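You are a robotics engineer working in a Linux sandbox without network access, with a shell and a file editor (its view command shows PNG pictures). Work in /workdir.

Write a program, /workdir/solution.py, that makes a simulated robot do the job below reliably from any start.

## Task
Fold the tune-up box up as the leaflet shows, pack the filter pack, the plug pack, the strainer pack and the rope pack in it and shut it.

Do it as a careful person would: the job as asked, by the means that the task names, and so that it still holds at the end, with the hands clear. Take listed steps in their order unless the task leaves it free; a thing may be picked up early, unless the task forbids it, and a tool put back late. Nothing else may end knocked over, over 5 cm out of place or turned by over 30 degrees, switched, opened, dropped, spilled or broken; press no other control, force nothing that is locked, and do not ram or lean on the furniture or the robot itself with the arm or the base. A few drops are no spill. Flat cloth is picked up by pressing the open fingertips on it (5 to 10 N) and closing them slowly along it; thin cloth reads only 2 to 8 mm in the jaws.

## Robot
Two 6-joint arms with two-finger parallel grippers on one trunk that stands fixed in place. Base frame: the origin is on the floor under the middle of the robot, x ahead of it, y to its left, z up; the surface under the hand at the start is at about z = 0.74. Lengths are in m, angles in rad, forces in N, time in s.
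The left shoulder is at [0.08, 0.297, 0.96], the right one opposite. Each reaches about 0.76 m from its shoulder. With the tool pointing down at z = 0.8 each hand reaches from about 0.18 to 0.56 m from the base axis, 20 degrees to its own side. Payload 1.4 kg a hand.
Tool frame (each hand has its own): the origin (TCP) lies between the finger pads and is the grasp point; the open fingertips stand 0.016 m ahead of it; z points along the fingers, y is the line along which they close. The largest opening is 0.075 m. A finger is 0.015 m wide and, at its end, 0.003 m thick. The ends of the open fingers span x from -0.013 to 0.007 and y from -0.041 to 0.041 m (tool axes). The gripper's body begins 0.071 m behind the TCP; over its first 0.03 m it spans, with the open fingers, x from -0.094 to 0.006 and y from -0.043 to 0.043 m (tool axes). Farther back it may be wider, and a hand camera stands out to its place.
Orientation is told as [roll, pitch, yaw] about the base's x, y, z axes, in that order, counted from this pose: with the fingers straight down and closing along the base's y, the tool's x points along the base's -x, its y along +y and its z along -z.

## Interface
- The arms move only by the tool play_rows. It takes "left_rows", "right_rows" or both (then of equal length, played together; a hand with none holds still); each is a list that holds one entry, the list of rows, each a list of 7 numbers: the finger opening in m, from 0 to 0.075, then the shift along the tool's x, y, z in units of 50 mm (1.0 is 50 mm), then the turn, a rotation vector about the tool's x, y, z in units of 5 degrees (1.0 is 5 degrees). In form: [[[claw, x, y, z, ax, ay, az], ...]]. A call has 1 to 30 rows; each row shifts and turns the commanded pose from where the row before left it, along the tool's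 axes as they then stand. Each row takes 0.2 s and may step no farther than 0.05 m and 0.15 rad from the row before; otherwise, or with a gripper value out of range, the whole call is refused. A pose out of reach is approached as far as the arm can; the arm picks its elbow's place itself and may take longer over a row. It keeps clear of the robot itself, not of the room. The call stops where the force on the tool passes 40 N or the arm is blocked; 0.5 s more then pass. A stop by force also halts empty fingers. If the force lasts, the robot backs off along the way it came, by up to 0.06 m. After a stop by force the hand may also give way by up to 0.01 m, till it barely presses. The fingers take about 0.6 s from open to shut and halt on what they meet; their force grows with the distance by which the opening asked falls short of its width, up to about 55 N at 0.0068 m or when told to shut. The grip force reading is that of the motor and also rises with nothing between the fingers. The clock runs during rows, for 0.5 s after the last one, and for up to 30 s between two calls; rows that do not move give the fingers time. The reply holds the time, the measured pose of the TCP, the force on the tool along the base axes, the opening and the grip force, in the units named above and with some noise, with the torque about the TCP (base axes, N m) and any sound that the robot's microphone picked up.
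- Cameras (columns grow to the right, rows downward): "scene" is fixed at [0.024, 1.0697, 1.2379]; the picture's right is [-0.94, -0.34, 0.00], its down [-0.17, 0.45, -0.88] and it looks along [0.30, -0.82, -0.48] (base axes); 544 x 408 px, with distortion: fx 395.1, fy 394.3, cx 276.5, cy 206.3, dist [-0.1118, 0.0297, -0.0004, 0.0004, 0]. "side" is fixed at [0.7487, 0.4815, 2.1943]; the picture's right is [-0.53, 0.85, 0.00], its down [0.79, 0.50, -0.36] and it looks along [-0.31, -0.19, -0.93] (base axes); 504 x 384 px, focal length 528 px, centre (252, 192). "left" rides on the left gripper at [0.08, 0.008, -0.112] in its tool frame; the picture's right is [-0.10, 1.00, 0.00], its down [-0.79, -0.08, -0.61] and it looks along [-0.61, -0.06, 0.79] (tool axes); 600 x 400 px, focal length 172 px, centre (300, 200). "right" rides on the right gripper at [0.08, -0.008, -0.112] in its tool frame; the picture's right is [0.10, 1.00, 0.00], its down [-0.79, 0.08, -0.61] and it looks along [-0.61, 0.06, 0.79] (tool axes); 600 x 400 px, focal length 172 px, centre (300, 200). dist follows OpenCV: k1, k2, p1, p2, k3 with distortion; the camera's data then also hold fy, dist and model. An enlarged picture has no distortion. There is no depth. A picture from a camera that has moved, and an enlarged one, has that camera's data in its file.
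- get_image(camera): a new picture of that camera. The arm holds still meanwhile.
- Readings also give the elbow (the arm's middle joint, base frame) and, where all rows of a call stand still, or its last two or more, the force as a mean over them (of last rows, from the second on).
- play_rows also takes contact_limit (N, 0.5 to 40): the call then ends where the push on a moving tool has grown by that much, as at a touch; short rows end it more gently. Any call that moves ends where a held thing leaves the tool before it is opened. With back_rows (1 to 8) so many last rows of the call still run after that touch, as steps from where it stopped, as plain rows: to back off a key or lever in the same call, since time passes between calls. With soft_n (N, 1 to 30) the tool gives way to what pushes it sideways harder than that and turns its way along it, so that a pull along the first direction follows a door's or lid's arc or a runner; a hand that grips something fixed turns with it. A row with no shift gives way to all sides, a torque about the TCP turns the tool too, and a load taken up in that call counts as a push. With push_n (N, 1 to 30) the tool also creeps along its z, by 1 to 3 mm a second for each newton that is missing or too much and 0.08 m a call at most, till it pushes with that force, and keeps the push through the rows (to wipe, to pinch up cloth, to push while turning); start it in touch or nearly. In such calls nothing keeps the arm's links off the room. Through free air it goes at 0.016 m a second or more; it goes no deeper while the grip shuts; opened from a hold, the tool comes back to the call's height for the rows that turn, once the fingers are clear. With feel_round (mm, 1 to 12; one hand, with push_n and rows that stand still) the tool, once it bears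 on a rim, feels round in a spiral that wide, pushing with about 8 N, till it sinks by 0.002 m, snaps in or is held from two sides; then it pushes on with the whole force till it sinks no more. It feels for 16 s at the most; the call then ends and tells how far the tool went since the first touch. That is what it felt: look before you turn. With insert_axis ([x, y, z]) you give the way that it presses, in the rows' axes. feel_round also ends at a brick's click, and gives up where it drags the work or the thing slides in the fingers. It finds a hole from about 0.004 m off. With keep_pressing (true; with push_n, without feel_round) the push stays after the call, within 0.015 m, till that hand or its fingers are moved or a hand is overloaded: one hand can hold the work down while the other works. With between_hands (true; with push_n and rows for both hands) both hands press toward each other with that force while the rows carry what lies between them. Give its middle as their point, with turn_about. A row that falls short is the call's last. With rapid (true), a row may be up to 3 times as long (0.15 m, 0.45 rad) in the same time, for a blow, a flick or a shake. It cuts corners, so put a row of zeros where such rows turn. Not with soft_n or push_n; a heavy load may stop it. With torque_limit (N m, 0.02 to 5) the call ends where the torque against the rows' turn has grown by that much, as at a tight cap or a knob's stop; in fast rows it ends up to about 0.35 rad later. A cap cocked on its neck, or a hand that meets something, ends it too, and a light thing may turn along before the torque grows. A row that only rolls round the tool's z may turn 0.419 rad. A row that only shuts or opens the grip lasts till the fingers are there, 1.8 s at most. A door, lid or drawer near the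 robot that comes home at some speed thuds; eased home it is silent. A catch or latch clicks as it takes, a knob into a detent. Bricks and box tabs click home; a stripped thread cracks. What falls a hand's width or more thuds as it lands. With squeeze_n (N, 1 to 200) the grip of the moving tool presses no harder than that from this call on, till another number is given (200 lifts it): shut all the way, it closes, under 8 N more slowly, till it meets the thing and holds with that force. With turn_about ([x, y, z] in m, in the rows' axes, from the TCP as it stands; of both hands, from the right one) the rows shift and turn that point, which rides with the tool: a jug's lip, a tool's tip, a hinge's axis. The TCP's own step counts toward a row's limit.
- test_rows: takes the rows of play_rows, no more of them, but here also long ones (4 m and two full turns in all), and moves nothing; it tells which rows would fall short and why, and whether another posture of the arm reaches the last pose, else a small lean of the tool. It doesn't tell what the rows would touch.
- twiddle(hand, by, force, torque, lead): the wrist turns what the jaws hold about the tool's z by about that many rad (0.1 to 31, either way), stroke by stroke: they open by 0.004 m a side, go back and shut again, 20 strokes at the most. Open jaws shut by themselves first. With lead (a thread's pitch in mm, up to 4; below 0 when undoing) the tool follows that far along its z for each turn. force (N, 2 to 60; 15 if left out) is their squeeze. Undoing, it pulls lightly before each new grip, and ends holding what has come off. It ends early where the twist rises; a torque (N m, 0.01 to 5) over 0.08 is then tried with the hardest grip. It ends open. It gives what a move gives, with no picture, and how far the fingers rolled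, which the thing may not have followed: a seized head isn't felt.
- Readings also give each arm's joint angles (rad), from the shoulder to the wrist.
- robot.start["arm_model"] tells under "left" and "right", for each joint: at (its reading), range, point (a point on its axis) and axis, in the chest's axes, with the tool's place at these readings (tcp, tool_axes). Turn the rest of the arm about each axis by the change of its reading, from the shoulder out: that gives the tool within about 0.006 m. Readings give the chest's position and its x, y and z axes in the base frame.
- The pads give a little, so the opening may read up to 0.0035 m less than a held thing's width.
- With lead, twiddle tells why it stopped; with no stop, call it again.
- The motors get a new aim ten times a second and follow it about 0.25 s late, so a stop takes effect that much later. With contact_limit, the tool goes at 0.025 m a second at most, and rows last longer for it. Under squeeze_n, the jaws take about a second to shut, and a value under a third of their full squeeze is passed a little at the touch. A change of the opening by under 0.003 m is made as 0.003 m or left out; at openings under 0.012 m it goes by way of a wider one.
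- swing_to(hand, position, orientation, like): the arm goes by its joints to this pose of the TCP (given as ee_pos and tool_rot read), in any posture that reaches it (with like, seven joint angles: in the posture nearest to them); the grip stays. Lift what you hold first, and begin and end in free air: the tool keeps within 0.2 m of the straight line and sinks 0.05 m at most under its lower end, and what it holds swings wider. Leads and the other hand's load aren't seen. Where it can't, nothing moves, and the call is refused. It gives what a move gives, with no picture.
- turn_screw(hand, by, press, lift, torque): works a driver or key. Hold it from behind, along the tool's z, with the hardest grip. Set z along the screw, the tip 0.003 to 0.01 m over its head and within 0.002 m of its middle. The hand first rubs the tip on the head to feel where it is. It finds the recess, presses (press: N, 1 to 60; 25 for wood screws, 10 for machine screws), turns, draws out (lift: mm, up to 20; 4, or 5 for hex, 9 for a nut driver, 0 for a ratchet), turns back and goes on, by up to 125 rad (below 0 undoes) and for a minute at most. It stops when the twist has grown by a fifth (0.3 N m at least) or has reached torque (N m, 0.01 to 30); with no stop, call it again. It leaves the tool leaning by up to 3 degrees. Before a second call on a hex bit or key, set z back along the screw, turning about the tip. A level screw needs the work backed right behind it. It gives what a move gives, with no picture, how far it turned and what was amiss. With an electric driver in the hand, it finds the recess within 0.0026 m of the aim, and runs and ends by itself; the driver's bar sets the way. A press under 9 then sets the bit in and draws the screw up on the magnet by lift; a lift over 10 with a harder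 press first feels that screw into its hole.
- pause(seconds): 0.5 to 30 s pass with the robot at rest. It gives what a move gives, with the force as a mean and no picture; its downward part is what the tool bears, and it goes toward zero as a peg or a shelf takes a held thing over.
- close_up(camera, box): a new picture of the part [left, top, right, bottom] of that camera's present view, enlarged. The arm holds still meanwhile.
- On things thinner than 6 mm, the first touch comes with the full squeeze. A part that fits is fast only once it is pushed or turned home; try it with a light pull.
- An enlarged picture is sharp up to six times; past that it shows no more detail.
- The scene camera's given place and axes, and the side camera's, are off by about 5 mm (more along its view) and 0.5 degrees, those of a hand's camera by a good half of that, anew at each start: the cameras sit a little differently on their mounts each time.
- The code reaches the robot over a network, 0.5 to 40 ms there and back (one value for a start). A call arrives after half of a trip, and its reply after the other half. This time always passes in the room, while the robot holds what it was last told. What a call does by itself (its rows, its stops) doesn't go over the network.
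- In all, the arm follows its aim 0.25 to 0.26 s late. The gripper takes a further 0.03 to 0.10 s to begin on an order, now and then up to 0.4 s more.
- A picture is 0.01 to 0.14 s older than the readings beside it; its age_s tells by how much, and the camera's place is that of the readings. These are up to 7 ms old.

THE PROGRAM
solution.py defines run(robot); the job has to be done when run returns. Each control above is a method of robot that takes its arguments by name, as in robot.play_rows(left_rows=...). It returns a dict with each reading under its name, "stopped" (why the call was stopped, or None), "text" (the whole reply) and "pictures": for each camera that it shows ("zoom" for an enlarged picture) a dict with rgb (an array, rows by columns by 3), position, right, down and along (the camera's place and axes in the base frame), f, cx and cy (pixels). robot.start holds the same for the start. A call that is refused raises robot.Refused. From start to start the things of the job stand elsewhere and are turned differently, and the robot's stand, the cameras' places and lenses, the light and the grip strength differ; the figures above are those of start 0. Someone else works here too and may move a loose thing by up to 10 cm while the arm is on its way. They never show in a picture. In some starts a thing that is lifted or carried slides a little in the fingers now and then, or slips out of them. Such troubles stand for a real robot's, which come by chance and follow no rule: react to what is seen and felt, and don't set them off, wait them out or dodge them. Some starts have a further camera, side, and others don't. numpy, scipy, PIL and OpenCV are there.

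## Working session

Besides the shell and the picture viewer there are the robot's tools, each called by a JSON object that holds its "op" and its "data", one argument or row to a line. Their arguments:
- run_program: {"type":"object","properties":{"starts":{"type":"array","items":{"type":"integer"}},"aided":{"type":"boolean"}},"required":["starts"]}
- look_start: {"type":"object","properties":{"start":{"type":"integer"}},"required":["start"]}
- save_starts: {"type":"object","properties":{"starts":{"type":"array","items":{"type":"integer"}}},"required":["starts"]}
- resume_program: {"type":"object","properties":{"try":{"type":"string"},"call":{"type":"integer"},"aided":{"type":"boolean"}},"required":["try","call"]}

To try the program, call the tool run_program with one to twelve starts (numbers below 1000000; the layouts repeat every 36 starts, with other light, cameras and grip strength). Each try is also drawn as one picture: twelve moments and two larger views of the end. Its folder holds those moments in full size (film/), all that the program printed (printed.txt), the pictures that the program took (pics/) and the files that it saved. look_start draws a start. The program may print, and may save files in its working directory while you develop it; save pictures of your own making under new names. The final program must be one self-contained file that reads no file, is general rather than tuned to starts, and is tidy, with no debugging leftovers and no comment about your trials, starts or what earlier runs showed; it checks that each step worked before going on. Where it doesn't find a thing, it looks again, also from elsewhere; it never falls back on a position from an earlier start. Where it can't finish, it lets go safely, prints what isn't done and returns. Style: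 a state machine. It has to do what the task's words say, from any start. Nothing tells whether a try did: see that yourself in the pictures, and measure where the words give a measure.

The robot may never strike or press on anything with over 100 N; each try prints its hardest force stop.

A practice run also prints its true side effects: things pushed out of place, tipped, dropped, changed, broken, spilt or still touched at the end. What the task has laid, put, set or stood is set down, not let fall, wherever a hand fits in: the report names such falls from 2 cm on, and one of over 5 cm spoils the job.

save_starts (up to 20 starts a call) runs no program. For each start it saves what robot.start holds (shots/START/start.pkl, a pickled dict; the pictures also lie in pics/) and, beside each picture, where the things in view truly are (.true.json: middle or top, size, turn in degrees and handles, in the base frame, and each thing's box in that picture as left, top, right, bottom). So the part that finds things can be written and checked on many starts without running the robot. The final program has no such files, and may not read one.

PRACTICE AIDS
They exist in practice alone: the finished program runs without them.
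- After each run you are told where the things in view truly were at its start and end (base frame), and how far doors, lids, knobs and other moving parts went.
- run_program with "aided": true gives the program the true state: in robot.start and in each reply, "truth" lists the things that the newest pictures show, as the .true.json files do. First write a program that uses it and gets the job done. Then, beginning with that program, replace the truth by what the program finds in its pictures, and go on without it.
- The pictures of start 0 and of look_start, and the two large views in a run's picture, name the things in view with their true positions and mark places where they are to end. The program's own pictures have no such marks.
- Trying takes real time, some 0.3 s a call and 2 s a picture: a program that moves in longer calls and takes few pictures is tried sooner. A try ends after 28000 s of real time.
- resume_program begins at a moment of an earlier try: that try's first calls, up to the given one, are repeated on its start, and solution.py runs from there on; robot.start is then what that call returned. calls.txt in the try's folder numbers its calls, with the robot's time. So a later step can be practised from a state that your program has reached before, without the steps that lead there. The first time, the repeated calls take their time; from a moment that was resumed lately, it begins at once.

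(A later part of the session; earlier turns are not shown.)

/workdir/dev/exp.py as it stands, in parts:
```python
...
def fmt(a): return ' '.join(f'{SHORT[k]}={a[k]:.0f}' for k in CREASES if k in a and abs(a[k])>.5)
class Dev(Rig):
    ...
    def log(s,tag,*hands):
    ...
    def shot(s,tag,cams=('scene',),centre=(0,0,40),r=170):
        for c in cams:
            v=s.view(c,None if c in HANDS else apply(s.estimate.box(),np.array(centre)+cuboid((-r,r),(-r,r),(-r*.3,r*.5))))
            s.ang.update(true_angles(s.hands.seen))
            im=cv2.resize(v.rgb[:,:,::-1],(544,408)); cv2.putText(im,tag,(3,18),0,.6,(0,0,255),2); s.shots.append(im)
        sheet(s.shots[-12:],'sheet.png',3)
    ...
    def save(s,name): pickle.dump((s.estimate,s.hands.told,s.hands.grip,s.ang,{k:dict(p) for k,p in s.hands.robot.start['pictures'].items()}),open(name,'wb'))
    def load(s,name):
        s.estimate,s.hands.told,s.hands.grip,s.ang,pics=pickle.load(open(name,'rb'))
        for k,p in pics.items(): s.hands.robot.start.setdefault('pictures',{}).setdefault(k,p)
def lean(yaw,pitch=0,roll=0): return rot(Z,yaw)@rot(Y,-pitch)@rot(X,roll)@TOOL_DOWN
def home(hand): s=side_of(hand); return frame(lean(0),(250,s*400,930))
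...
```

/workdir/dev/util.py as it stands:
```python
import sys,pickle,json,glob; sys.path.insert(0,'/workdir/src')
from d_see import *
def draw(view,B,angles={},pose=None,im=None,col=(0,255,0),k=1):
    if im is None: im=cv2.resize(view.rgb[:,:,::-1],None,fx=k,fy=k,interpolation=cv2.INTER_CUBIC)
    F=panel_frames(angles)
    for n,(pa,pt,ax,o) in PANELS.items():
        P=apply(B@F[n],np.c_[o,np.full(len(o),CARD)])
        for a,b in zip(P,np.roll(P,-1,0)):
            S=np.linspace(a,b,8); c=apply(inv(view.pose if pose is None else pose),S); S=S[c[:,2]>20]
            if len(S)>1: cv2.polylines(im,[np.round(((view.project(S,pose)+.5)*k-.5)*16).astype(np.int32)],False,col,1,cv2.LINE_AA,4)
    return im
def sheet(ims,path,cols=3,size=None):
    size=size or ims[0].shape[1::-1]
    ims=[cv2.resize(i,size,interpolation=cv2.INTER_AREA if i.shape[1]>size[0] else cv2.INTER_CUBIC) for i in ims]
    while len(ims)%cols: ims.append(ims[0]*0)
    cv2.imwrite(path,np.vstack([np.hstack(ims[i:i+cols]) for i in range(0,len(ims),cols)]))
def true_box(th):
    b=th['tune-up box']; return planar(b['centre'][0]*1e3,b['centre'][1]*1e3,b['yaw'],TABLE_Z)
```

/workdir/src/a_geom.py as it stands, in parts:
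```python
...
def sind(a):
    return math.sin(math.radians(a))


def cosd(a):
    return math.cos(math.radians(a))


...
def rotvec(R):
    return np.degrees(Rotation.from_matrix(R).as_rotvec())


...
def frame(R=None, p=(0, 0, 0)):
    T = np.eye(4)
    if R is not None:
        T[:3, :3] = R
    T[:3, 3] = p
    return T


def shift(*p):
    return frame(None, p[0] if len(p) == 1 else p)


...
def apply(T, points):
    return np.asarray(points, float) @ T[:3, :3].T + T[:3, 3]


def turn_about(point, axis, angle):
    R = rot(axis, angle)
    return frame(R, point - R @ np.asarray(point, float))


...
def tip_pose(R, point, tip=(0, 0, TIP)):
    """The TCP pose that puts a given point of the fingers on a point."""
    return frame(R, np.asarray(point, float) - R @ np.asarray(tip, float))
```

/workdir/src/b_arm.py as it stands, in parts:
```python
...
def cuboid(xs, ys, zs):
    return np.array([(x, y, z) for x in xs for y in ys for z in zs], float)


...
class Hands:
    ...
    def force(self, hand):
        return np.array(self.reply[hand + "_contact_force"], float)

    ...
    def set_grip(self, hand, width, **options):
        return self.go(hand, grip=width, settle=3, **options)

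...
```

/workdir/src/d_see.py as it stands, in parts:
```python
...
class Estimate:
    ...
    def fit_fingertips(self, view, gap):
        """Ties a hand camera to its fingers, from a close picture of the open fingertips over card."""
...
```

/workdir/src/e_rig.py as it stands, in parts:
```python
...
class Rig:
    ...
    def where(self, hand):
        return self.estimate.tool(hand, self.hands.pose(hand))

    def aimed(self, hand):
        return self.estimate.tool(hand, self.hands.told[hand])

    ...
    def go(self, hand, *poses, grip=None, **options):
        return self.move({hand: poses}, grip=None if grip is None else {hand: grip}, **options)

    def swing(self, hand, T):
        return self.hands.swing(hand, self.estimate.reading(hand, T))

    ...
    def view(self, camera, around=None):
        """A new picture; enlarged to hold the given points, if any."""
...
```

```bash
cd /workdir; cat runs/013_start21/calls.txt | sed -n 36,62p | cut -c1-200
```

```text
36 24.6 s get_image
37 26.3 s swing_to
38 26.3 s close_up
39 26.4 s close_up
40 27.6 s pause
41 29.1 s swing_to
42 30.4 s play_rows
43 31.3 s play_rows
44 32.2 s play_rows
45 33.1 s play_rows
46 34.7 s swing_to
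47 36.0 s play_rows
48 36.9 s play_rows
49 37.8 s play_rows
50 38.5 s play_rows
51 39.6 s play_rows
52 39.6 s close_up
53 40.4 s play_rows
54 41.1 s play_rows
55 42.0 s play_rows
56 43.0 s play_rows
57 44.1 s play_rows
58 44.8 s play_rows
59 44.8 s close_up
```

```bash
cd /workdir; cat > solution.py <<'EOF'
import sys; sys.path.insert(0,'/workdir/dev')
from exp import *
def ramp(R,hand,Rb,uv,zs):
    B=R.estimate.box()
    for z in zs:
        R.go(hand,B@tip_pose(Rb,(*uv,z)),speed=25,grip=0,settle=2); R.log(f'z={z}',hand)
def run(robot):
    R=Dev(robot); R.load('/workdir/dev/cal21.pkl'); E=R.estimate; B=E.box()
    Rl=lean(-60)
    print(R.swing('left',B@tip_pose(Rl,(20,60,50))))
    ramp(R,'left',Rl,(20,60),(30,15,10,7,5,3,1,-1,-3,-5,-7,-9))
    Rf=aim((sind(15),0,-cosd(15)),-Y)
    print(R.swing('right',B@tip_pose(Rf,(-160,-50,40))))
    ramp(R,'right',Rf,(-160,-50),(30,15,10,7,5,3,1,-1,-3,-5,-7,-9,-11,-9,-7,-5,-3,-1,1,3))
    R.shot('down',('scene','right','left'))
EOF
```

```text
(no output)
```

{"op": "resume_program", "data": {
  "try": "013_start21",
  "call": 40,
  "aided": true
}}

```text
start 21: the program ran to its end; ended at 68 s after 37 calls; force stops 0; side effects: kit box is still touched; picture: runs/014_start21/film.png
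truly, at the start (base frame, m): tune-up box middle [0.462, 0.039, 0.741], turned -1.0 degrees; filter pack middle [0.372, -0.276, 0.753], turned 173.0 degrees; tune-up box inside top [0.462, 0.041, 0.743], turned -1.0 degrees; plug pack middle [0.489, -0.223, 0.752], turned 16.0 degrees; strainer pack middle [0.621, -0.353, 0.754], turned 8.0 degrees; rope pack middle [0.631, -0.236, 0.752], turned -141.0 degrees; tune-up box left side middle [0.339, 0.042, 0.741], turned to 0.0 degrees (shut 90.0, open 0.0); tune-up box left front ear middle [0.337, -0.071, 0.741], turned to -0.0 degrees (shut 90.0, open 0.0); tune-up box left back ear middle [0.341, 0.154, 0.741], turned to 0.0 degrees (shut 90.0, open 0.0); tune-up box front wall middle [0.46, -0.074, 0.741], turned to -0.0 degrees (shut 90.0, open 0.0); tune-up box back wall middle [0.464, 0.153, 0.741], turned to -0.0 degrees (shut 90.0, open 0.0); tune-up box wall top middle [0.459, -0.104, 0.741], turned to -0.0 degrees (shut 90.0, open 0.0); tune-up box left lid wing middle [0.354, 0.266, 0.741], turned to 0.0 degrees (shut 90.0, open 0.0); tune-up box inner wall middle [0.459, -0.133, 0.741], turned to -0.0 degrees (shut 90.0, open 0.0); tune-up box lid middle [0.466, 0.261, 0.741], turned to 0.0 degrees (shut 90.0, open 0.0); tune-up box right side middle [0.585, 0.037, 0.741], turned to 0.0 degrees (shut 90.0, open 0.0)
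truly, at the end (base frame, m): tune-up box middle [0.462, 0.04, 0.741], turned -1.0 degrees; filter pack middle [0.372, -0.276, 0.753], turned 173.0 degrees; tune-up box inside top [0.462, 0.041, 0.743], turned -1.0 degrees; plug pack middle [0.489, -0.223, 0.752], turned 16.0 degrees; strainer pack middle [0.621, -0.353, 0.754], turned 8.0 degrees; rope pack middle [0.631, -0.236, 0.752], turned -141.0 degrees; tune-up box back wall middle [0.464, 0.153, 0.741], turned to 0.0 degrees (shut 90.0, open 0.0); tune-up box left side middle [0.339, 0.042, 0.741], turned to 0.0 degrees (shut 90.0, open 0.0); tune-up box left front ear middle [0.337, -0.071, 0.742], turned to -0.0 degrees (shut 90.0, open 0.0); tune-up box right back ear middle [0.587, 0.15, 0.741], turned to 0.0 degrees (shut 90.0, open 0.0); tune-up box right side middle [0.585, 0.037, 0.741], turned to 0.0 degrees (shut 90.0, open 0.0); tune-up box left back ear middle [0.341, 0.154, 0.741], turned to 0.0 degrees (shut 90.0, open 0.0); tune-up box lid middle [0.466, 0.261, 0.741], turned to -0.0 degrees (shut 90.0, open 0.0); tune-up box front wall middle [0.46, -0.074, 0.742], turned to -0.0 degrees (shut 90.0, open 0.0); tune-up box wall top middle [0.459, -0.104, 0.741], turned to 0.0 degrees (shut 90.0, open 0.0); tune-up box right lid wing middle [0.579, 0.262, 0.741], turned to 0.0 degrees (shut 90.0, open 0.0)
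truly, parts that move: tune-up box left side turns from 90 (shut) to 0 (open) degrees: 0 at the start, 0 to 0 on the way, 0 at the end; tune-up box left front ear turns from 90 (shut) to 0 (open) degrees: -0 at the start, -0 to -0 on the way, -0 at the end; tune-up box left back ear turns from 90 (shut) to 0 (open) degrees: 0 at the start, 0 to 0 on the way, 0 at the end; tune-up box front wall turns from 90 (shut) to 0 (open) degrees: -0 at the start, -0 to -0 on the way, -0 at the end; tune-up box back wall turns from 90 (shut) to 0 (open) degrees: -0 at the start, -0 to -0 on the way, 0 at the end; tune-up box wall top turns from 90 (shut) to 0 (open) degrees: -0 at the start, -0 to -0 on the way, 0 at the end; tune-up box left lid wing turns from 90 (shut) to 0 (open) degrees: 0 at the start, 0 to 0 on the way, 0 at the end; tune-up box inner wall turns from 90 (shut) to 0 (open) degrees: -0 at the start, -0 to -0 on the way, -0 at the end
60.8  7. ] F=[-1.  -0.  -0.1] g=0.0
z=3 t=36.5  box=[462, 39, 741],-1,0 | l tip=[19.8 60.8  4. ] F=[0.7 0.1 0.4] g=0.0
z=1 t=37.7  box=[462, 39, 741],-1,0 | l tip=[19.5 60.8  3. ] F=[-0.5 -0.   2.3] g=0.0
z=-1 t=38.8  box=[462, 39, 741],-1,0 | l tip=[19.5 60.9  2.5] F=[ 0.  -0.7  6. ] g=0.0
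z=-3 t=39.9  box=[462, 39, 741],-1,0 | l tip=[19.4 61.   1.9] F=[ 2.8 -2.8  8.6] g=0.0
z=-5 t=41.0  box=[462, 39, 741],-1,0 | l tip=[19.3 61.1  1.6] F=[ 2.5 -2.6  9.7] g=0.0
z=-7 t=42.1  box=[462, 40, 741],-1,0 | l tip=[19.5 61.5  1.2] F=[-1.2 -0.7 11.2] g=0.0
z=-9 t=43.2  box=[462, 40, 741],-1,0 | l tip=[19.3 61.4  1. ] F=[-2.4 -0.1 13.7] g=0.0
True
z=30 t=46.2  box=[462, 40, 741],-1,0 | r tip=[-160.4  -51.3   30.7] F=[-1.3 -1.2  0.4] g=0.0
z=15 t=47.7  box=[462, 40, 741],-1,0 | r tip=[-160.3  -51.4   16.1] F=[-1.1  0.4  0.9] g=0.0
z=10 t=48.8  box=[462, 40, 741],-1,0 | r tip=[-160.1  -51.2   11. ] F=[0.2 0.5 0.6] g=0.0
z=7 t=50.0  box=[462, 40, 741],-1,0 | r tip=[-160.1  -51.4   10.2] F=[-1.5 -1.3  7.1] g=0.0
z=5 t=51.1  box=[462, 40, 741],-1,0 | r tip=[-160.1  -51.8    9.7] F=[-3.1 -1.8 11.1] g=0.0
z=3 t=52.2  box=[462, 40, 741],-1,0 | r tip=[-160.1  -52.     9.1] F=[-4.2 -1.2 14.6] g=0.0
z=1 t=53.3  box=[462, 40, 741],-1,0 | r tip=[-160.1  -52.5    8.7] F=[-4.3  1.2 18.6] g=0.0
z=-1 t=54.4  box=[462, 40, 741],-1,0 | r tip=[-160.2  -52.5    8.3] F=[-5.6 -1.4 21.1] g=0.0
z=-3 t=55.5  box=[462, 40, 741],-1,0 | r tip=[-160.2  -53.1    7.7] F=[-7.9  0.  26.2] g=0.0
z=-5 t=56.6  box=[462, 40, 741],-1,0 | r tip=[-160.1  -53.3    7.4] F=[-8.3  0.4 28.4] g=0.0
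z=-7 t=57.7  box=[462, 40, 741],-1,0 | r tip=[-160.8  -54.4    5.6] F=[-8.   1.1 29.4] g=0.0
z=-9 t=58.9  box=[462, 40, 741],-1,0 | r tip=[-161.2  -55.3    4. ] F=[-9.7  0.3 31. ] g=0.0
z=-11 t=60.0  box=[462, 40, 741],-1,0 | r tip=[-161.5  -55.7    3.3] F=[-8.7  0.9 32. ] g=0.0
z=-9 t=61.1  box=[462, 40, 741],-1,0 | r tip=[-161.1  -55.4    3.9] F=[-9.8  0.7 30. ] g=0.0
z=-7 t=62.2  box=[462, 40, 741],-1,0 | r tip=[-160.5  -54.7    6.1] F=[-10.1   2.4  31.2] g=0.0
z=-5 t=63.3  box=[462, 40, 741],-1,0 | r tip=[-160.2  -53.8    7.5] F=[-8.7  3.2 27.5] g=0.0
z=-3 t=64.4  box=[462, 40, 741],-1,0 | r tip=[-160.1  -53.     7.6] F=[-8.8  0.  25.4] g=0.0
z=-1 t=65.5  box=[462, 40, 741],-1,0 | r tip=[-159.9  -52.9    8. ] F=[-6.9  3.6 22. ] g=0.0
z=1 t=66.6  box=[462, 40, 741],-1,0 | r tip=[-159.7  -52.4    8.6] F=[-5.6  3.7 17.8] g=0.0
z=3 t=67.8  box=[462, 40, 741],-1,0 | r tip=[-159.8  -52.1    9. ] F=[-4.5  2.  14.8] g=0.0
```

View /workdir/runs/014_start21/sheet.png

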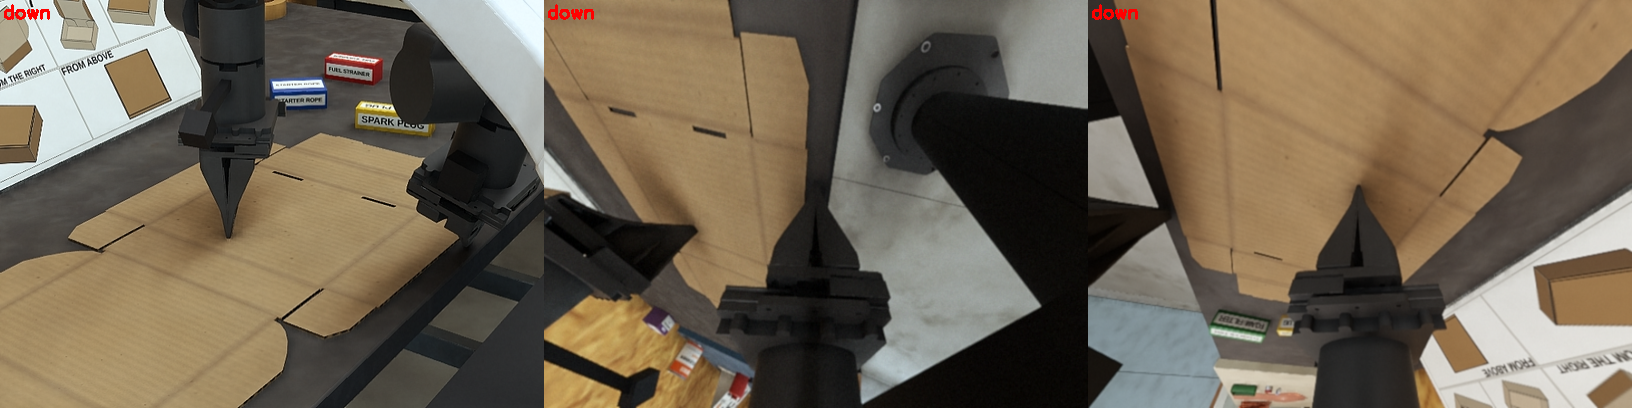

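```bash
cd /workdir; ls runs/013_start21/pics | grep png | tr '\n' ' '; python - <<'EOF'
import cv2,glob,numpy as np,sys
sys.path.insert(0,'dev')
from util import sheet
f=sorted(glob.glob('runs/013_start21/pics/*right.png'))[1:]+sorted(glob.glob('runs/013_start21/pics/*zoom*.png'))[:2]
print(f)
sheet([cv2.imread(x) for x in f],'view/m1.png',3,(480,320))
EOF
```

```text
000_left.png 000_right.png 000_scene.png 000_side.png 003_left.png 005_left.png 007_left.png 010_left.png 012_left.png 014_left.png 016_left.png 019_left.png 021_zoom.png 022_left.png 027_right.png 029_right.png 031_right.png 033_right.png 036_right.png 038_right.png 040_zoom.png 041_right.png 043_zoom.png 044_zoom.png 059_zoom.png 067_zoom.png ['runs/013_start21/pics/027_right.png', 'runs/013_start21/pics/029_right.png', 'runs/013_start21/pics/031_right.png', 'runs/013_start21/pics/033_right.png', 'runs/013_start21/pics/036_right.png', 'runs/013_start21/pics/038_right.png', 'runs/013_start21/pics/041_right.png', 'runs/013_start21/pics/021_zoom.png', 'runs/013_start21/pics/040_zoom.png']
```

View /workdir/view/m1.png

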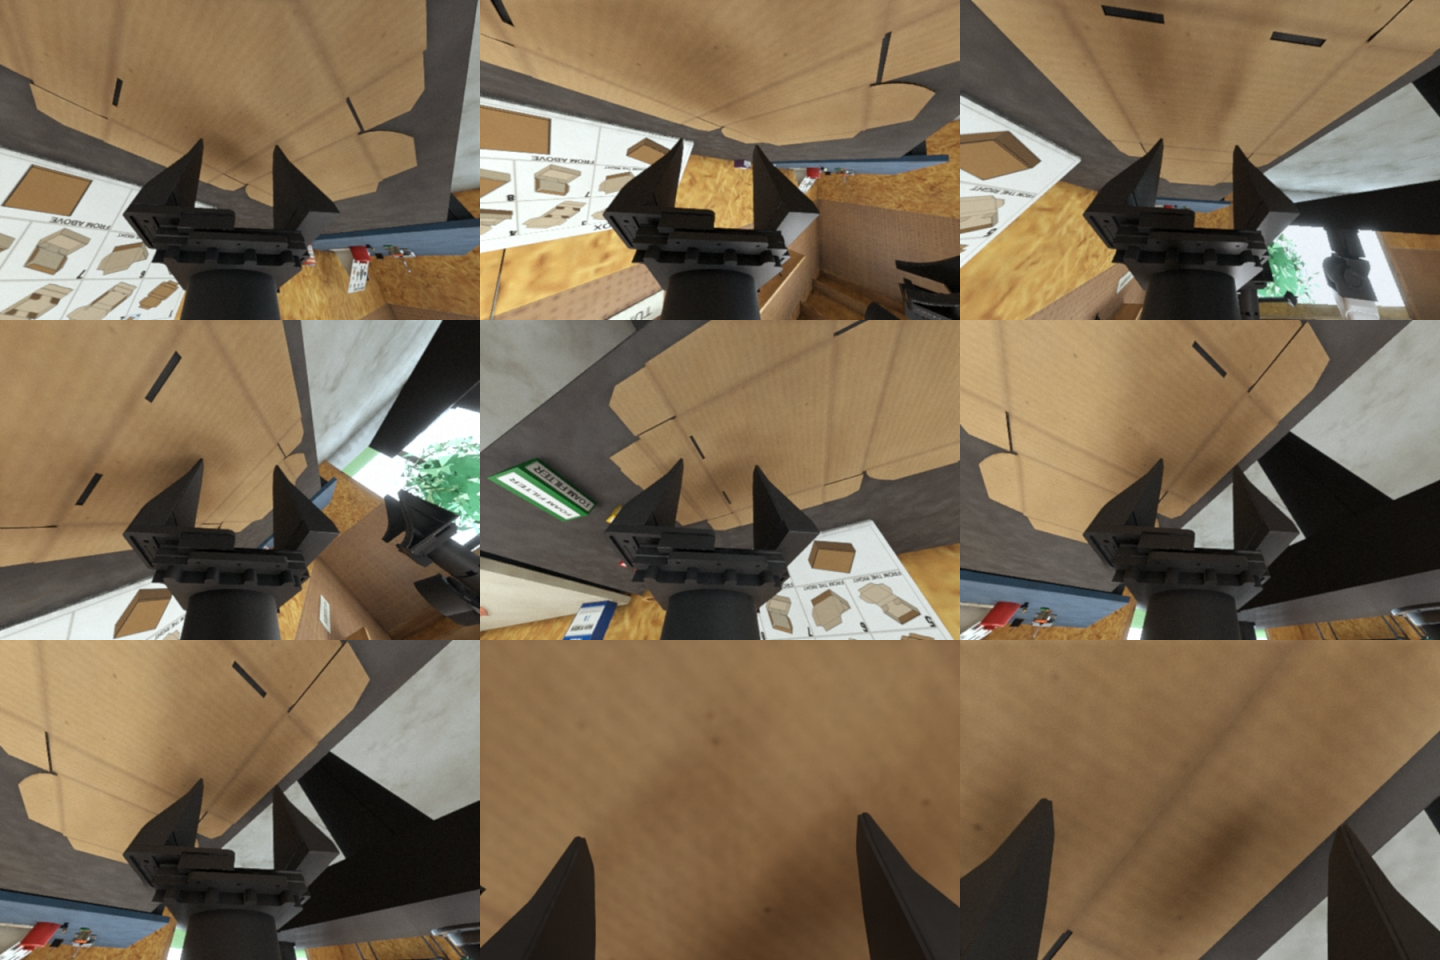

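```bash
cd /workdir; cat >> dev/exp.py <<'EOF'

def tips(R,hand,T):
    E=R.estimate
    print('swing',R.swing(hand,T))
    v=R.view(hand,apply(R.where(hand),cuboid((-12,25),(-60,60),(16,)))); print(E.fit_fingertips(v,R.hands.gap(hand)),E.x[E.part[hand,'mount']])
    print(E.fit([R.view(hand)]))
def refit(R,hand):
    b=R.where(hand); sh=R.estimate.fit([R.view(hand)]); print('refit',hand,round(sh,2),R.where(hand)[:3,3]-b[:3,3])
def touch(R,hand,Rb,uv,z,force=6,tip=(0,0,TIP),grip=0):
    """returns the height at which the surface was felt"""
    B=R.estimate.box(); T=lambda h:B@tip_pose(Rb,(*uv,h),tip)
    R.go(hand,T(z+12),grip=grip,speed=80); h=z-3
    for i in range(6):
        R.go(hand,T(h),speed=25,settle=2); f=R.hands.force(hand)[2]; m=apply(inv(B)@R.where(hand),tip)[2]
        if f>4 and m-h>2: break
        h-=3
    s=m+0.15*f; print(f'touch {hand} expected {z} felt {s:.1f} F={f}')
    R.go(hand,T(s-force/1.7),speed=25,settle=2)
    return s
EOF
cat > solution.py <<'EOF'
import sys; sys.path.insert(0,'/workdir/dev')
from exp import *
def run(robot):
    R=Dev(robot); R.load('/workdir/dev/cal21.pkl'); E=R.estimate; B=E.box()
    tips(R,'right',frame(lean(40,15),(420,10,790)))
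    Rf=aim((sind(15),0,-cosd(15)),-Y)
    print(R.swing('right',B@tip_pose(Rf,(-160,-50,60)))); refit(R,'right')
    Rl=lean(-60)
    print(R.swing('left',B@tip_pose(Rl,(20,60,50)))); refit(R,'left')
    touch(R,'left',Rl,(20,60),3,force=14)
    z0=touch(R,'right',Rf,(-160,-50),0,force=1)
    R.save('/workdir/dev/s21a.pkl'); print('z0',z0); R.hands.reply=robot.pause(seconds=0.5)
    R.go('right',B@tip_pose(Rf,(-148,-50,z0)),speed=20); R.log('b','right')
    R.shot('edge',('right',))
    for a in (5,10,20,30,45,60):
        r=52.5
        R.go('right',B@tip_pose(Rf,(-96.5-r*cosd(a),-50,z0+r*sind(a))),speed=30); R.shot(f'{a}',('right',)); R.log(f'arc{a}','right','left'); print(fmt(R.ang))
EOF
```

```text
(no output)
```

{"op": "resume_program", "data": {
  "try": "013_start21",
  "call": 40,
  "aided": true
}}

```text
start 21: the program ran to its end; ended at 48 s after 28 calls; force stops 0; side effects: kit box is still touched; picture: runs/015_start21/film.png
truly, at the start (base frame, m): tune-up box middle [0.462, 0.039, 0.741], turned -1.0 degrees; filter pack middle [0.372, -0.276, 0.753], turned 173.0 degrees; tune-up box inside top [0.462, 0.041, 0.743], turned -1.0 degrees; plug pack middle [0.489, -0.223, 0.752], turned 16.0 degrees; strainer pack middle [0.621, -0.353, 0.754], turned 8.0 degrees; rope pack middle [0.631, -0.236, 0.752], turned -141.0 degrees; tune-up box left side middle [0.339, 0.042, 0.741], turned to 0.0 degrees (shut 90.0, open 0.0); tune-up box left front ear middle [0.337, -0.071, 0.741], turned to -0.0 degrees (shut 90.0, open 0.0); tune-up box left back ear middle [0.341, 0.154, 0.741], turned to 0.0 degrees (shut 90.0, open 0.0); tune-up box front wall middle [0.46, -0.074, 0.741], turned to -0.0 degrees (shut 90.0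, open 0.0); tune-up box back wall middle [0.464, 0.153, 0.741], turned to -0.0 degrees (shut 90.0, open 0.0); tune-up box wall top middle [0.459, -0.104, 0.741], turned to -0.0 degrees (shut 90.0, open 0.0); tune-up box left lid wing middle [0.354, 0.266, 0.741], turned to 0.0 degrees (shut 90.0, open 0.0); tune-up box inner wall middle [0.459, -0.133, 0.741], turned to -0.0 degrees (shut 90.0, open 0.0); tune-up box lid middle [0.466, 0.261, 0.741], turned to 0.0 degrees (shut 90.0, open 0.0); tune-up box right side middle [0.585, 0.037, 0.741], turned to 0.0 degrees (shut 90.0, open 0.0)
truly, at the end (base frame, m): tune-up box middle [0.462, 0.04, 0.741], turned -1.0 degrees; filter pack middle [0.372, -0.276, 0.753], turned 173.0 degrees; tune-up box inside top [0.462, 0.041, 0.743], turned -1.0 degrees; plug pack middle [0.489, -0.223, 0.752], turned 16.0 degrees; strainer pack middle [0.621, -0.353, 0.754], turned 8.0 degrees; rope pack middle [0.631, -0.236, 0.752], turned -141.0 degrees; tune-up box back wall middle [0.464, 0.153, 0.741], turned to 0.0 degrees (shut 90.0, open 0.0); tune-up box left side middle [0.339, 0.042, 0.742], turned to 0.0 degrees (shut 90.0, open 0.0); tune-up box left front ear middle [0.337, -0.071, 0.742], turned to -0.0 degrees (shut 90.0, open 0.0); tune-up box right back ear middle [0.587, 0.15, 0.742], turned to 0.0 degrees (shut 90.0, open 0.0); tune-up box right side middle [0.585, 0.037, 0.741], turned to 0.0 degrees (shut 90.0, open 0.0); tune-up box left back ear middle [0.341, 0.154, 0.742], turned to 0.0 degrees (shut 90.0, open 0.0); tune-up box front wall middle [0.46, -0.074, 0.741], turned to -0.0 degrees (shut 90.0, open 0.0); tune-up box lid middle [0.466, 0.261, 0.741], turned to -0.0 degrees (shut 90.0, open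 0.0); tune-up box wall top middle [0.459, -0.104, 0.741], turned to 0.0 degrees (shut 90.0, open 0.0); tune-up box inner wall middle [0.459, -0.133, 0.741], turned to 0.0 degrees (shut 90.0, open 0.0)
truly, parts that move: tune-up box left side turns from 90 (shut) to 0 (open) degrees: 0 at the start, 0 to 0 on the way, 0 at the end; tune-up box left front ear turns from 90 (shut) to 0 (open) degrees: -0 at the start, -0 to -0 on the way, -0 at the end; tune-up box left back ear turns from 90 (shut) to 0 (open) degrees: 0 at the start, 0 to 0 on the way, 0 at the end; tune-up box front wall turns from 90 (shut) to 0 (open) degrees: -0 at the start, -0 to -0 on the way, -0 at the end; tune-up box back wall turns from 90 (shut) to 0 (open) degrees: -0 at the start, -0 to -0 on the way, 0 at the end; tune-up box wall top turns from 90 (shut) to 0 (open) degrees: -0 at the start, -0 to -0 on the way, 0 at the end; tune-up box left lid wing turns from 90 (shut) to 0 (open) degrees: 0 at the start, 0 to 0 on the way, 0 at the end; tune-up box inner wall turns from 90 (shut) to 0 (open) degrees: -0 at the start, -0 to -0 on the way, 0 at the end
swing True
True [ 1.9 -0.5  5.4  0.  -0.3 -0.2]
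0.9848484848484849
True
refit right 0.96 [-3.1 -4.2 -7.6]
True
refit left 0.91 [ 0.4 -2.3  0.8]
touch left expected 3 felt 4.2 F=4.5
touch right expected 0 felt 2.0 F=6.9
z0 2.043340262448252
b t=41.8  box=[462, 40, 741],-1,0 | r tip=[-152.1  -52.1    1.8] F=[-2.5  0.7 -0.1] g=0.0
arc5 t=42.6  box=[462, 40, 741],-1,0 | r tip=[-151.6  -51.7    4.1] F=[-0.3 -0.  -0.8] g=0.0 | l tip=[18.6 60.8  2.7] F=[ 0.2 -1.3 10.4] g=0.0

arc10 t=43.3  box=[462, 40, 741],-1,0 | r tip=[-150.   -50.7    8.6] F=[-0.7 -0.4 -2.1] g=0.0 | l tip=[18.6 60.8  2.8] F=[-0.2 -1.4  9.9] g=0.0

arc20 t=44.3  box=[462, 40, 741],-1,0 | r tip=[-147.5  -50.6   18.1] F=[ 0.8  0.1 -2.4] g=0.0 | l tip=[18.6 60.8  2.8] F=[-0.2 -1.1 10.3] g=0.0

arc30 t=45.2  box=[462, 40, 741],-1,0 | r tip=[-143.7  -50.8   26.9] F=[ 0.3  0.8 -2.7] g=0.0 | l tip=[18.6 60.8  2.8] F=[-0.6  0.1 10.7] g=0.0

arc45 t=46.4  box=[462, 40, 741],-1,0 | r tip=[-134.4  -50.4   38.2] F=[ 0.2 -0.1  0.1] g=0.0 | l tip=[18.6 60.8  2.8] F=[ 0.2  0.2 10.1] g=0.0

arc60 t=47.6  box=[462, 40, 741],-1,0 | r tip=[-122.3  -50.7   47.4] F=[-0.2 -0.6 -1.4] g=0.0 | l tip=[18.6 60.8  2.8] F=[-0.5 -0.6  9.5] g=0.0
```

```bash
cd /workdir; grep -n pause runs/015_start21/calls.txt; cat > solution.py <<'EOF'
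import sys; sys.path.insert(0,'/workdir/dev')
from exp import *
def run(robot):
    R=Dev(robot); R.load('/workdir/dev/s21a.pkl'); E=R.estimate; B=E.box()
    Rf=aim((sind(15),0,-cosd(15)),-Y); z0=2
    R.go('left',shift(0,0,-7)@R.aimed('left'),speed=20)
    for push in (10,17):
        R.go('right',B@tip_pose(Rf,(-160,-50,z0+3)),speed=50)
        R.go('right',B@tip_pose(Rf,(-160,-50,z0)),speed=50)
        r=56.2-push
        R.go('right',B@tip_pose(Rf,(-96.5-r,-50,z0)),speed=20,settle=2); R.log('b','right','left')
        R.shot('edge',('right',))
        for a in (5,10,20,35):
            R.go('right',B@tip_pose(Rf,(-96.5-r*cosd(a),-50,z0+r*sind(a))),speed=20,settle=2); R.shot(f'{a}',('right',)); R.log(f'arc{a}','right'); print(fmt(R.ang))
        if R.ang['near side']>10: break
        R.go('right',B@tip_pose(Rf,(-160,-50,z0+30)),speed=50)
EOF
```

```text
40:40 27.4 s pause
54:54 40.5 s pause
```

{"op": "resume_program", "data": {
  "try": "015_start21",
  "call": 54,
  "aided": true
}}

```text
start 21: the program ran to its end; ended at 62 s after 27 calls; force stops 0; side effects: kit box is still touched; picture: runs/016_start21/film.png
truly, at the start (base frame, m): tune-up box middle [0.462, 0.039, 0.741], turned -1.0 degrees; filter pack middle [0.372, -0.276, 0.753], turned 173.0 degrees; tune-up box inside top [0.462, 0.041, 0.743], turned -1.0 degrees; plug pack middle [0.489, -0.223, 0.752], turned 16.0 degrees; strainer pack middle [0.621, -0.353, 0.754], turned 8.0 degrees; rope pack middle [0.631, -0.236, 0.752], turned -141.0 degrees; tune-up box left side middle [0.339, 0.042, 0.741], turned to 0.0 degrees (shut 90.0, open 0.0); tune-up box left front ear middle [0.337, -0.071, 0.741], turned to -0.0 degrees (shut 90.0, open 0.0); tune-up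 box left back ear middle [0.341, 0.154, 0.741], turned to 0.0 degrees (shut 90.0, open 0.0); tune-up box front wall middle [0.46, -0.074, 0.741], turned to -0.0 degrees (shut 90.0, open 0.0); tune-up box back wall middle [0.464, 0.153, 0.741], turned to -0.0 degrees (shut 90.0, open 0.0); tune-up box wall top middle [0.459, -0.104, 0.741], turned to -0.0 degrees (shut 90.0, open 0.0); tune-up box left lid wing middle [0.354, 0.266, 0.741], turned to 0.0 degrees (shut 90.0, open 0.0); tune-up box inner wall middle [0.459, -0.133, 0.741], turned to -0.0 degrees (shut 90.0, open 0.0); tune-up box lid middle [0.466, 0.261, 0.741], turned to 0.0 degrees (shut 90.0, open 0.0); tune-up box right side middle [0.585, 0.037, 0.741], turned to 0.0 degrees (shut 90.0, open 0.0)
truly, at the end (base frame, m): tune-up box middle [0.464, 0.04, 0.741], turned -1.0 degrees; filter pack middle [0.372, -0.276, 0.753], turned 173.0 degrees; tune-up box inside top [0.464, 0.042, 0.743], turned -1.0 degrees; plug pack middle [0.489, -0.223, 0.752], turned 16.0 degrees; strainer pack middle [0.621, -0.353, 0.754], turned 8.0 degrees; rope pack middle [0.631, -0.236, 0.752], turned -141.0 degrees; tune-up box back wall middle [0.465, 0.153, 0.741], turned to 0.0 degrees (shut 90.0, open 0.0); tune-up box left side middle [0.34, 0.041, 0.742], turned to 0.2 degrees (shut 90.0, open 0.0); tune-up box left front ear middle [0.34, -0.072, 0.742], turned to -0.0 degrees (shut 90.0, open 0.0); tune-up box right back ear middle [0.588, 0.151, 0.742], turned to 0.0 degrees (shut 90.0, open 0.0); tune-up box right side middle [0.587, 0.039, 0.742], turned to 0.0 degrees (shut 90.0, open 0.0); tune-up box left back ear middle [0.342, 0.153, 0.742], turned to 0.0 degrees (shut 90.0, open 0.0); tune-up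 box lid middle [0.466, 0.261, 0.742], turned to -0.0 degrees (shut 90.0, open 0.0); tune-up box front wall middle [0.463, -0.073, 0.742], turned to 0.0 degrees (shut 90.0, open 0.0); tune-up box right lid wing middle [0.578, 0.264, 0.742], turned to 0.0 degrees (shut 90.0, open 0.0); tune-up box wall top middle [0.462, -0.103, 0.742], turned to -0.0 degrees (shut 90.0, open 0.0)
truly, parts that move: tune-up box left side turns from 90 (shut) to 0 (open) degrees: 0 at the start, 0 to 7.1 on the way, 0.2 at the end; tune-up box left front ear turns from 90 (shut) to 0 (open) degrees: -0 at the start, -0 to -0 on the way, -0 at the end; tune-up box left back ear turns from 90 (shut) to 0 (open) degrees: 0 at the start, 0 to 0 on the way, 0 at the end; tune-up box front wall turns from 90 (shut) to 0 (open) degrees: -0 at the start, -0 to -0 on the way, 0 at the end; tune-up box back wall turns from 90 (shut) to 0 (open) degrees: -0 at the start, -0 to -0 on the way, 0 at the end; tune-up box wall top turns from 90 (shut) to 0 (open) degrees: -0 at the start, -0 to -0 on the way, -0 at the end; tune-up box left lid wing turns from 90 (shut) to 0 (open) degrees: 0 at the start, 0 to 0 on the way, 0 at the end; tune-up box inner wall turns from 90 (shut) to 0 (open) degrees: -0 at the start, -0 to -0 on the way, -0 at the end
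b t=44.8  box=[462, 40, 741],-1,0 | r tip=[-151.6  -52.7    1.3] F=[-4.7 -1.9  4.3] g=0.0 | l tip=[18.4 61.   1.2] F=[ 1.6 -2.4 17.8] g=0.0
arc5 t=45.9  box=[462, 40, 741],-1,0 | r tip=[-151.   -52.2    2.8] F=[-1.3  1.8 -1.6] g=0.0

arc10 t=47.1 nS=1 box=[462, 40, 741],-1,0 | r tip=[-145.7  -52.9    7.6] F=[ 0.3  1.  -1.1] g=0.0
nS=1
arc20 t=48.4 nS=1 box=[462, 40, 741],-1,0 | r tip=[-141.5  -50.1   16.4] F=[-0.8  1.1 -0.2] g=0.0
nS=1
arc35 t=50.0 nS=1 box=[462, 40, 741],-1,0 | r tip=[-136.2  -50.7   26.3] F=[ 0.8  0.1 -1.7] g=0.0
nS=1
b t=55.4 nS=1 box=[462, 40, 741],-1,0 | r tip=[-150.4  -54.2    1.6] F=[-7.3 -1.2  6.6] g=0.0 | l tip=[18.5 61.2  1.1] F=[ 0.5 -1.2 16.5] g=0.0
arc5 t=56.5 nS=1 box=[462, 40, 741],-1,0 | r tip=[-149.9  -53.7    2.3] F=[-4.6 -1.7  1.2] g=0.0
nS=1
arc10 t=57.8 nS=2 box=[463, 40, 741],-1,0 | r tip=[-149.3  -53.7    3.7] F=[-3.4  0.6 -1.4] g=0.0
nS=2
arc20 t=59.2 nS=7 box=[463, 40, 741],-1,0 | r tip=[-148.2  -53.9    8.8] F=[-2.6  0.9 -3.1] g=0.0
nS=7
arc35 t=60.8  box=[464, 40, 741],-1,0 | r tip=[-131.3  -50.5   22.3] F=[ 0.   0.  -0.9] g=0.0
```

```bash
cd /workdir; cat > solution.py <<'EOF'
import sys; sys.path.insert(0,'/workdir/dev')
from exp import *
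def run(robot):
    R=Dev(robot); R.load('/workdir/dev/s21a.pkl'); E=R.estimate; B=E.box(); H=R.hands
    R.go('left',shift(0,0,80)@R.aimed('left')); R.swing('left',home('left'))
    R.go('right',shift(0,0,40)@R.aimed('right'),grip=75)
    Rf=rot(Y,-2.3)@aim((0,sind(15)*0,-1),Y)
    s=np.sign(Rf[0,1]); tip=(1,s*39,TIP)
    print(R.swing('right',B@tip_pose(Rf,(-78,-45,50),tip))); refit(R,'right')
    z=touch(R,'right',Rf,(-78,-45),3,force=20,tip=tip,grip=75); R.log('down','right')
    R.shot('down',('right','scene'),centre=(-100,-40,20),r=100)
    R.save('/workdir/dev/s21b.pkl'); R.hands.reply=robot.pause(seconds=0.5)
    H.set_grip('right',0,squeeze_n=15); R.log('shut','right'); print(H.reply['right_grip_force'],H.reply['right_wrist_torque'])
    T0=R.aimed('right'); piv=apply(R.where('right'),(1,s*(H.gap('right')/2+1.5),TIP)); piv=apply(T0,(1,s*(H.gap('right')/2+1.5),TIP))
    for a in (5,10,15,20,30):
        R.go('right',turn_about(piv,B[:3,1],a)@T0,speed=20,turn=10,settle=2); R.shot(f'{a}',('right',)); R.log(f'roll{a}','right'); print(fmt(R.ang),H.reply['right_grip_force'],H.reply['right_wrist_torque'],rotvec(R.where('right')[:3,:3]@T0[:3,:3].T))
    R.shot('end',('scene',),centre=(-100,-40,20),r=100)
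EOF
```

```text
(no output)
```

{"op": "resume_program", "data": {
  "try": "015_start21",
  "call": 54,
  "aided": true
}}

```text
start 21: the program ran to its end; ended at 70 s after 24 calls; force stops 0; side effects: none; picture: runs/017_start21/film.png
truly, at the start (base frame, m): tune-up box middle [0.462, 0.039, 0.741], turned -1.0 degrees; filter pack middle [0.372, -0.276, 0.753], turned 173.0 degrees; tune-up box inside top [0.462, 0.041, 0.743], turned -1.0 degrees; plug pack middle [0.489, -0.223, 0.752], turned 16.0 degrees; strainer pack middle [0.621, -0.353, 0.754], turned 8.0 degrees; rope pack middle [0.631, -0.236, 0.752], turned -141.0 degrees; tune-up box left side middle [0.339, 0.042, 0.741], turned to 0.0 degrees (shut 90.0, open 0.0); tune-up box left front ear middle [0.337, -0.071, 0.741], turned to -0.0 degrees (shut 90.0, open 0.0); tune-up box left back ear middle [0.341, 0.154, 0.741], turned to 0.0 degrees (shut 90.0, open 0.0); tune-up box front wall middle [0.46, -0.074, 0.741], turned to -0.0 degrees (shut 90.0, open 0.0); tune-up box back wall middle [0.464, 0.153, 0.741], turned to -0.0 degrees (shut 90.0, open 0.0); tune-up box wall top middle [0.459, -0.104, 0.741], turned to -0.0 degrees (shut 90.0, open 0.0); tune-up box left lid wing middle [0.354, 0.266, 0.741], turned to 0.0 degrees (shut 90.0, open 0.0); tune-up box inner wall middle [0.459, -0.133, 0.741], turned to -0.0 degrees (shut 90.0, open 0.0); tune-up box lid middle [0.466, 0.261, 0.741], turned to 0.0 degrees (shut 90.0, open 0.0); tune-up box right side middle [0.585, 0.037, 0.741], turned to 0.0 degrees (shut 90.0, open 0.0)
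truly, at the end (base frame, m): tune-up box middle [0.454, 0.039, 0.742], turned -2.0 degrees; filter pack middle [0.372, -0.276, 0.753], turned 173.0 degrees; tune-up box inside top [0.454, 0.041, 0.743], turned -2.0 degrees; plug pack middle [0.489, -0.223, 0.752], turned 16.0 degrees; strainer pack middle [0.621, -0.353, 0.754], turned 8.0 degrees; rope pack middle [0.631, -0.236, 0.752], turned -141.0 degrees; tune-up box left side middle [0.331, 0.044, 0.742], turned to 0.0 degrees (shut 90.0, open 0.0); tune-up box left front ear middle [0.326, -0.069, 0.742], turned to 0.0 degrees (shut 90.0, open 0.0); tune-up box front wall middle [0.449, -0.074, 0.742], turned to 0.0 degrees (shut 90.0, open 0.0); tune-up box wall top middle [0.448, -0.104, 0.742], turned to 0.0 degrees (shut 90.0, open 0.0); tune-up box left back ear middle [0.335, 0.156, 0.742], turned to 0.0 degrees (shut 90.0, open 0.0); tune-up box inner wall middle [0.447, -0.134, 0.742], turned to 0.0 degrees (shut 90.0, open 0.0); tune-up box back wall middle [0.458, 0.152, 0.741], turned to -0.0 degrees (shut 90.0, open 0.0); tune-up box right side middle [0.577, 0.034, 0.742], turned to 0.0 degrees (shut 90.0, open 0.0); tune-up box right front ear middle [0.572, -0.079, 0.742], turned to 0.0 degrees (shut 90.0, open 0.0); tune-up box left lid wing middle [0.35, 0.268, 0.742], turned to 0.0 degrees (shut 90.0, open 0.0)
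truly, parts that move: tune-up box left side turns from 90 (shut) to 0 (open) degrees: 0 at the start, 0 to 7.4 on the way, 0 at the end; tune-up box left front ear turns from 90 (shut) to 0 (open) degrees: -0 at the start, -0 to -0 on the way, 0 at the end; tune-up box left back ear turns from 90 (shut) to 0 (open) degrees: 0 at the start, 0 to 0 on the way, 0 at the end; tune-up box front wall turns from 90 (shut) to 0 (open) degrees: -0 at the start, -0 to -0 on the way, 0 at the end; tune-up box back wall turns from 90 (shut) to 0 (open) degrees: -0 at the start, -0 to -0 on the way, -0 at the end; tune-up box wall top turns from 90 (shut) to 0 (open) degrees: -0 at the start, -0 to -0 on the way, 0 at the end; tune-up box left lid wing turns from 90 (shut) to 0 (open) degrees: 0 at the start, 0 to 0 on the way, 0 at the end; tune-up box inner wall turns from 90 (shut) to 0 (open) degrees: -0 at the start, -0 to -0 on the way, 0 at the end
False
refit right 0.91 [ 1.1 -0.8  0.5]
touch right expected 3 felt 2.5 F=5.3
down t=53.9  box=[462, 40, 741],-1,0 | r tip=[-120.8  -46.9   -1.6] F=[-2.9 -4.3 18. ] g=74.5
shut t=60.9  box=[462, 40, 741],-1,0 | r tip=[-122.1  -47.1   -0.2] F=[-3.1 -5.1 17.3] g=72.8
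13.6 [0.02, -0.52, -0.13]
roll5 t=62.4 nS=7 box=[462, 40, 741],-1,0 | r tip=[-123.1  -48.2    2.9] F=[-4.  -3.7 14.1] g=72.4
nS=7 12.1 [0.0, -0.48, -0.12] [-1.8  5.3 12.8]
roll10 t=64.6  box=[459, 40, 741],-2,0 | r tip=[-119.3  -45.5    4.3] F=[ 0.  -0.9  4.8] g=48.3
 0.1 [0.05, -0.07, -0.06] [-1.9  9.5 12.2]
roll15 t=66.2  box=[454, 39, 741],-2,0 | r tip=[-118.1  -45.     4. ] F=[-1.5 -3.5  3.7] g=24.5
 0.2 [0.02, -0.07, 0.03] [-2.6 14.1 12.2]
roll20 t=67.8  box=[454, 39, 742],-2,0 | r tip=[-120.1  -47.2    6.8] F=[ 0.6 -0.7  0.2] g=0.0
 40.4 [0.03, 0.04, -0.03] [-3.5 19.8 12.3]
roll30 t=69.8  box=[454, 39, 742],-2,0 | r tip=[-117.7  -46.1   12.3] F=[-3.1 -2.9  0.5] g=0.0
 40.1 [0.04, -0.07, 0.02] [-4.5 29.1 11.9]
```

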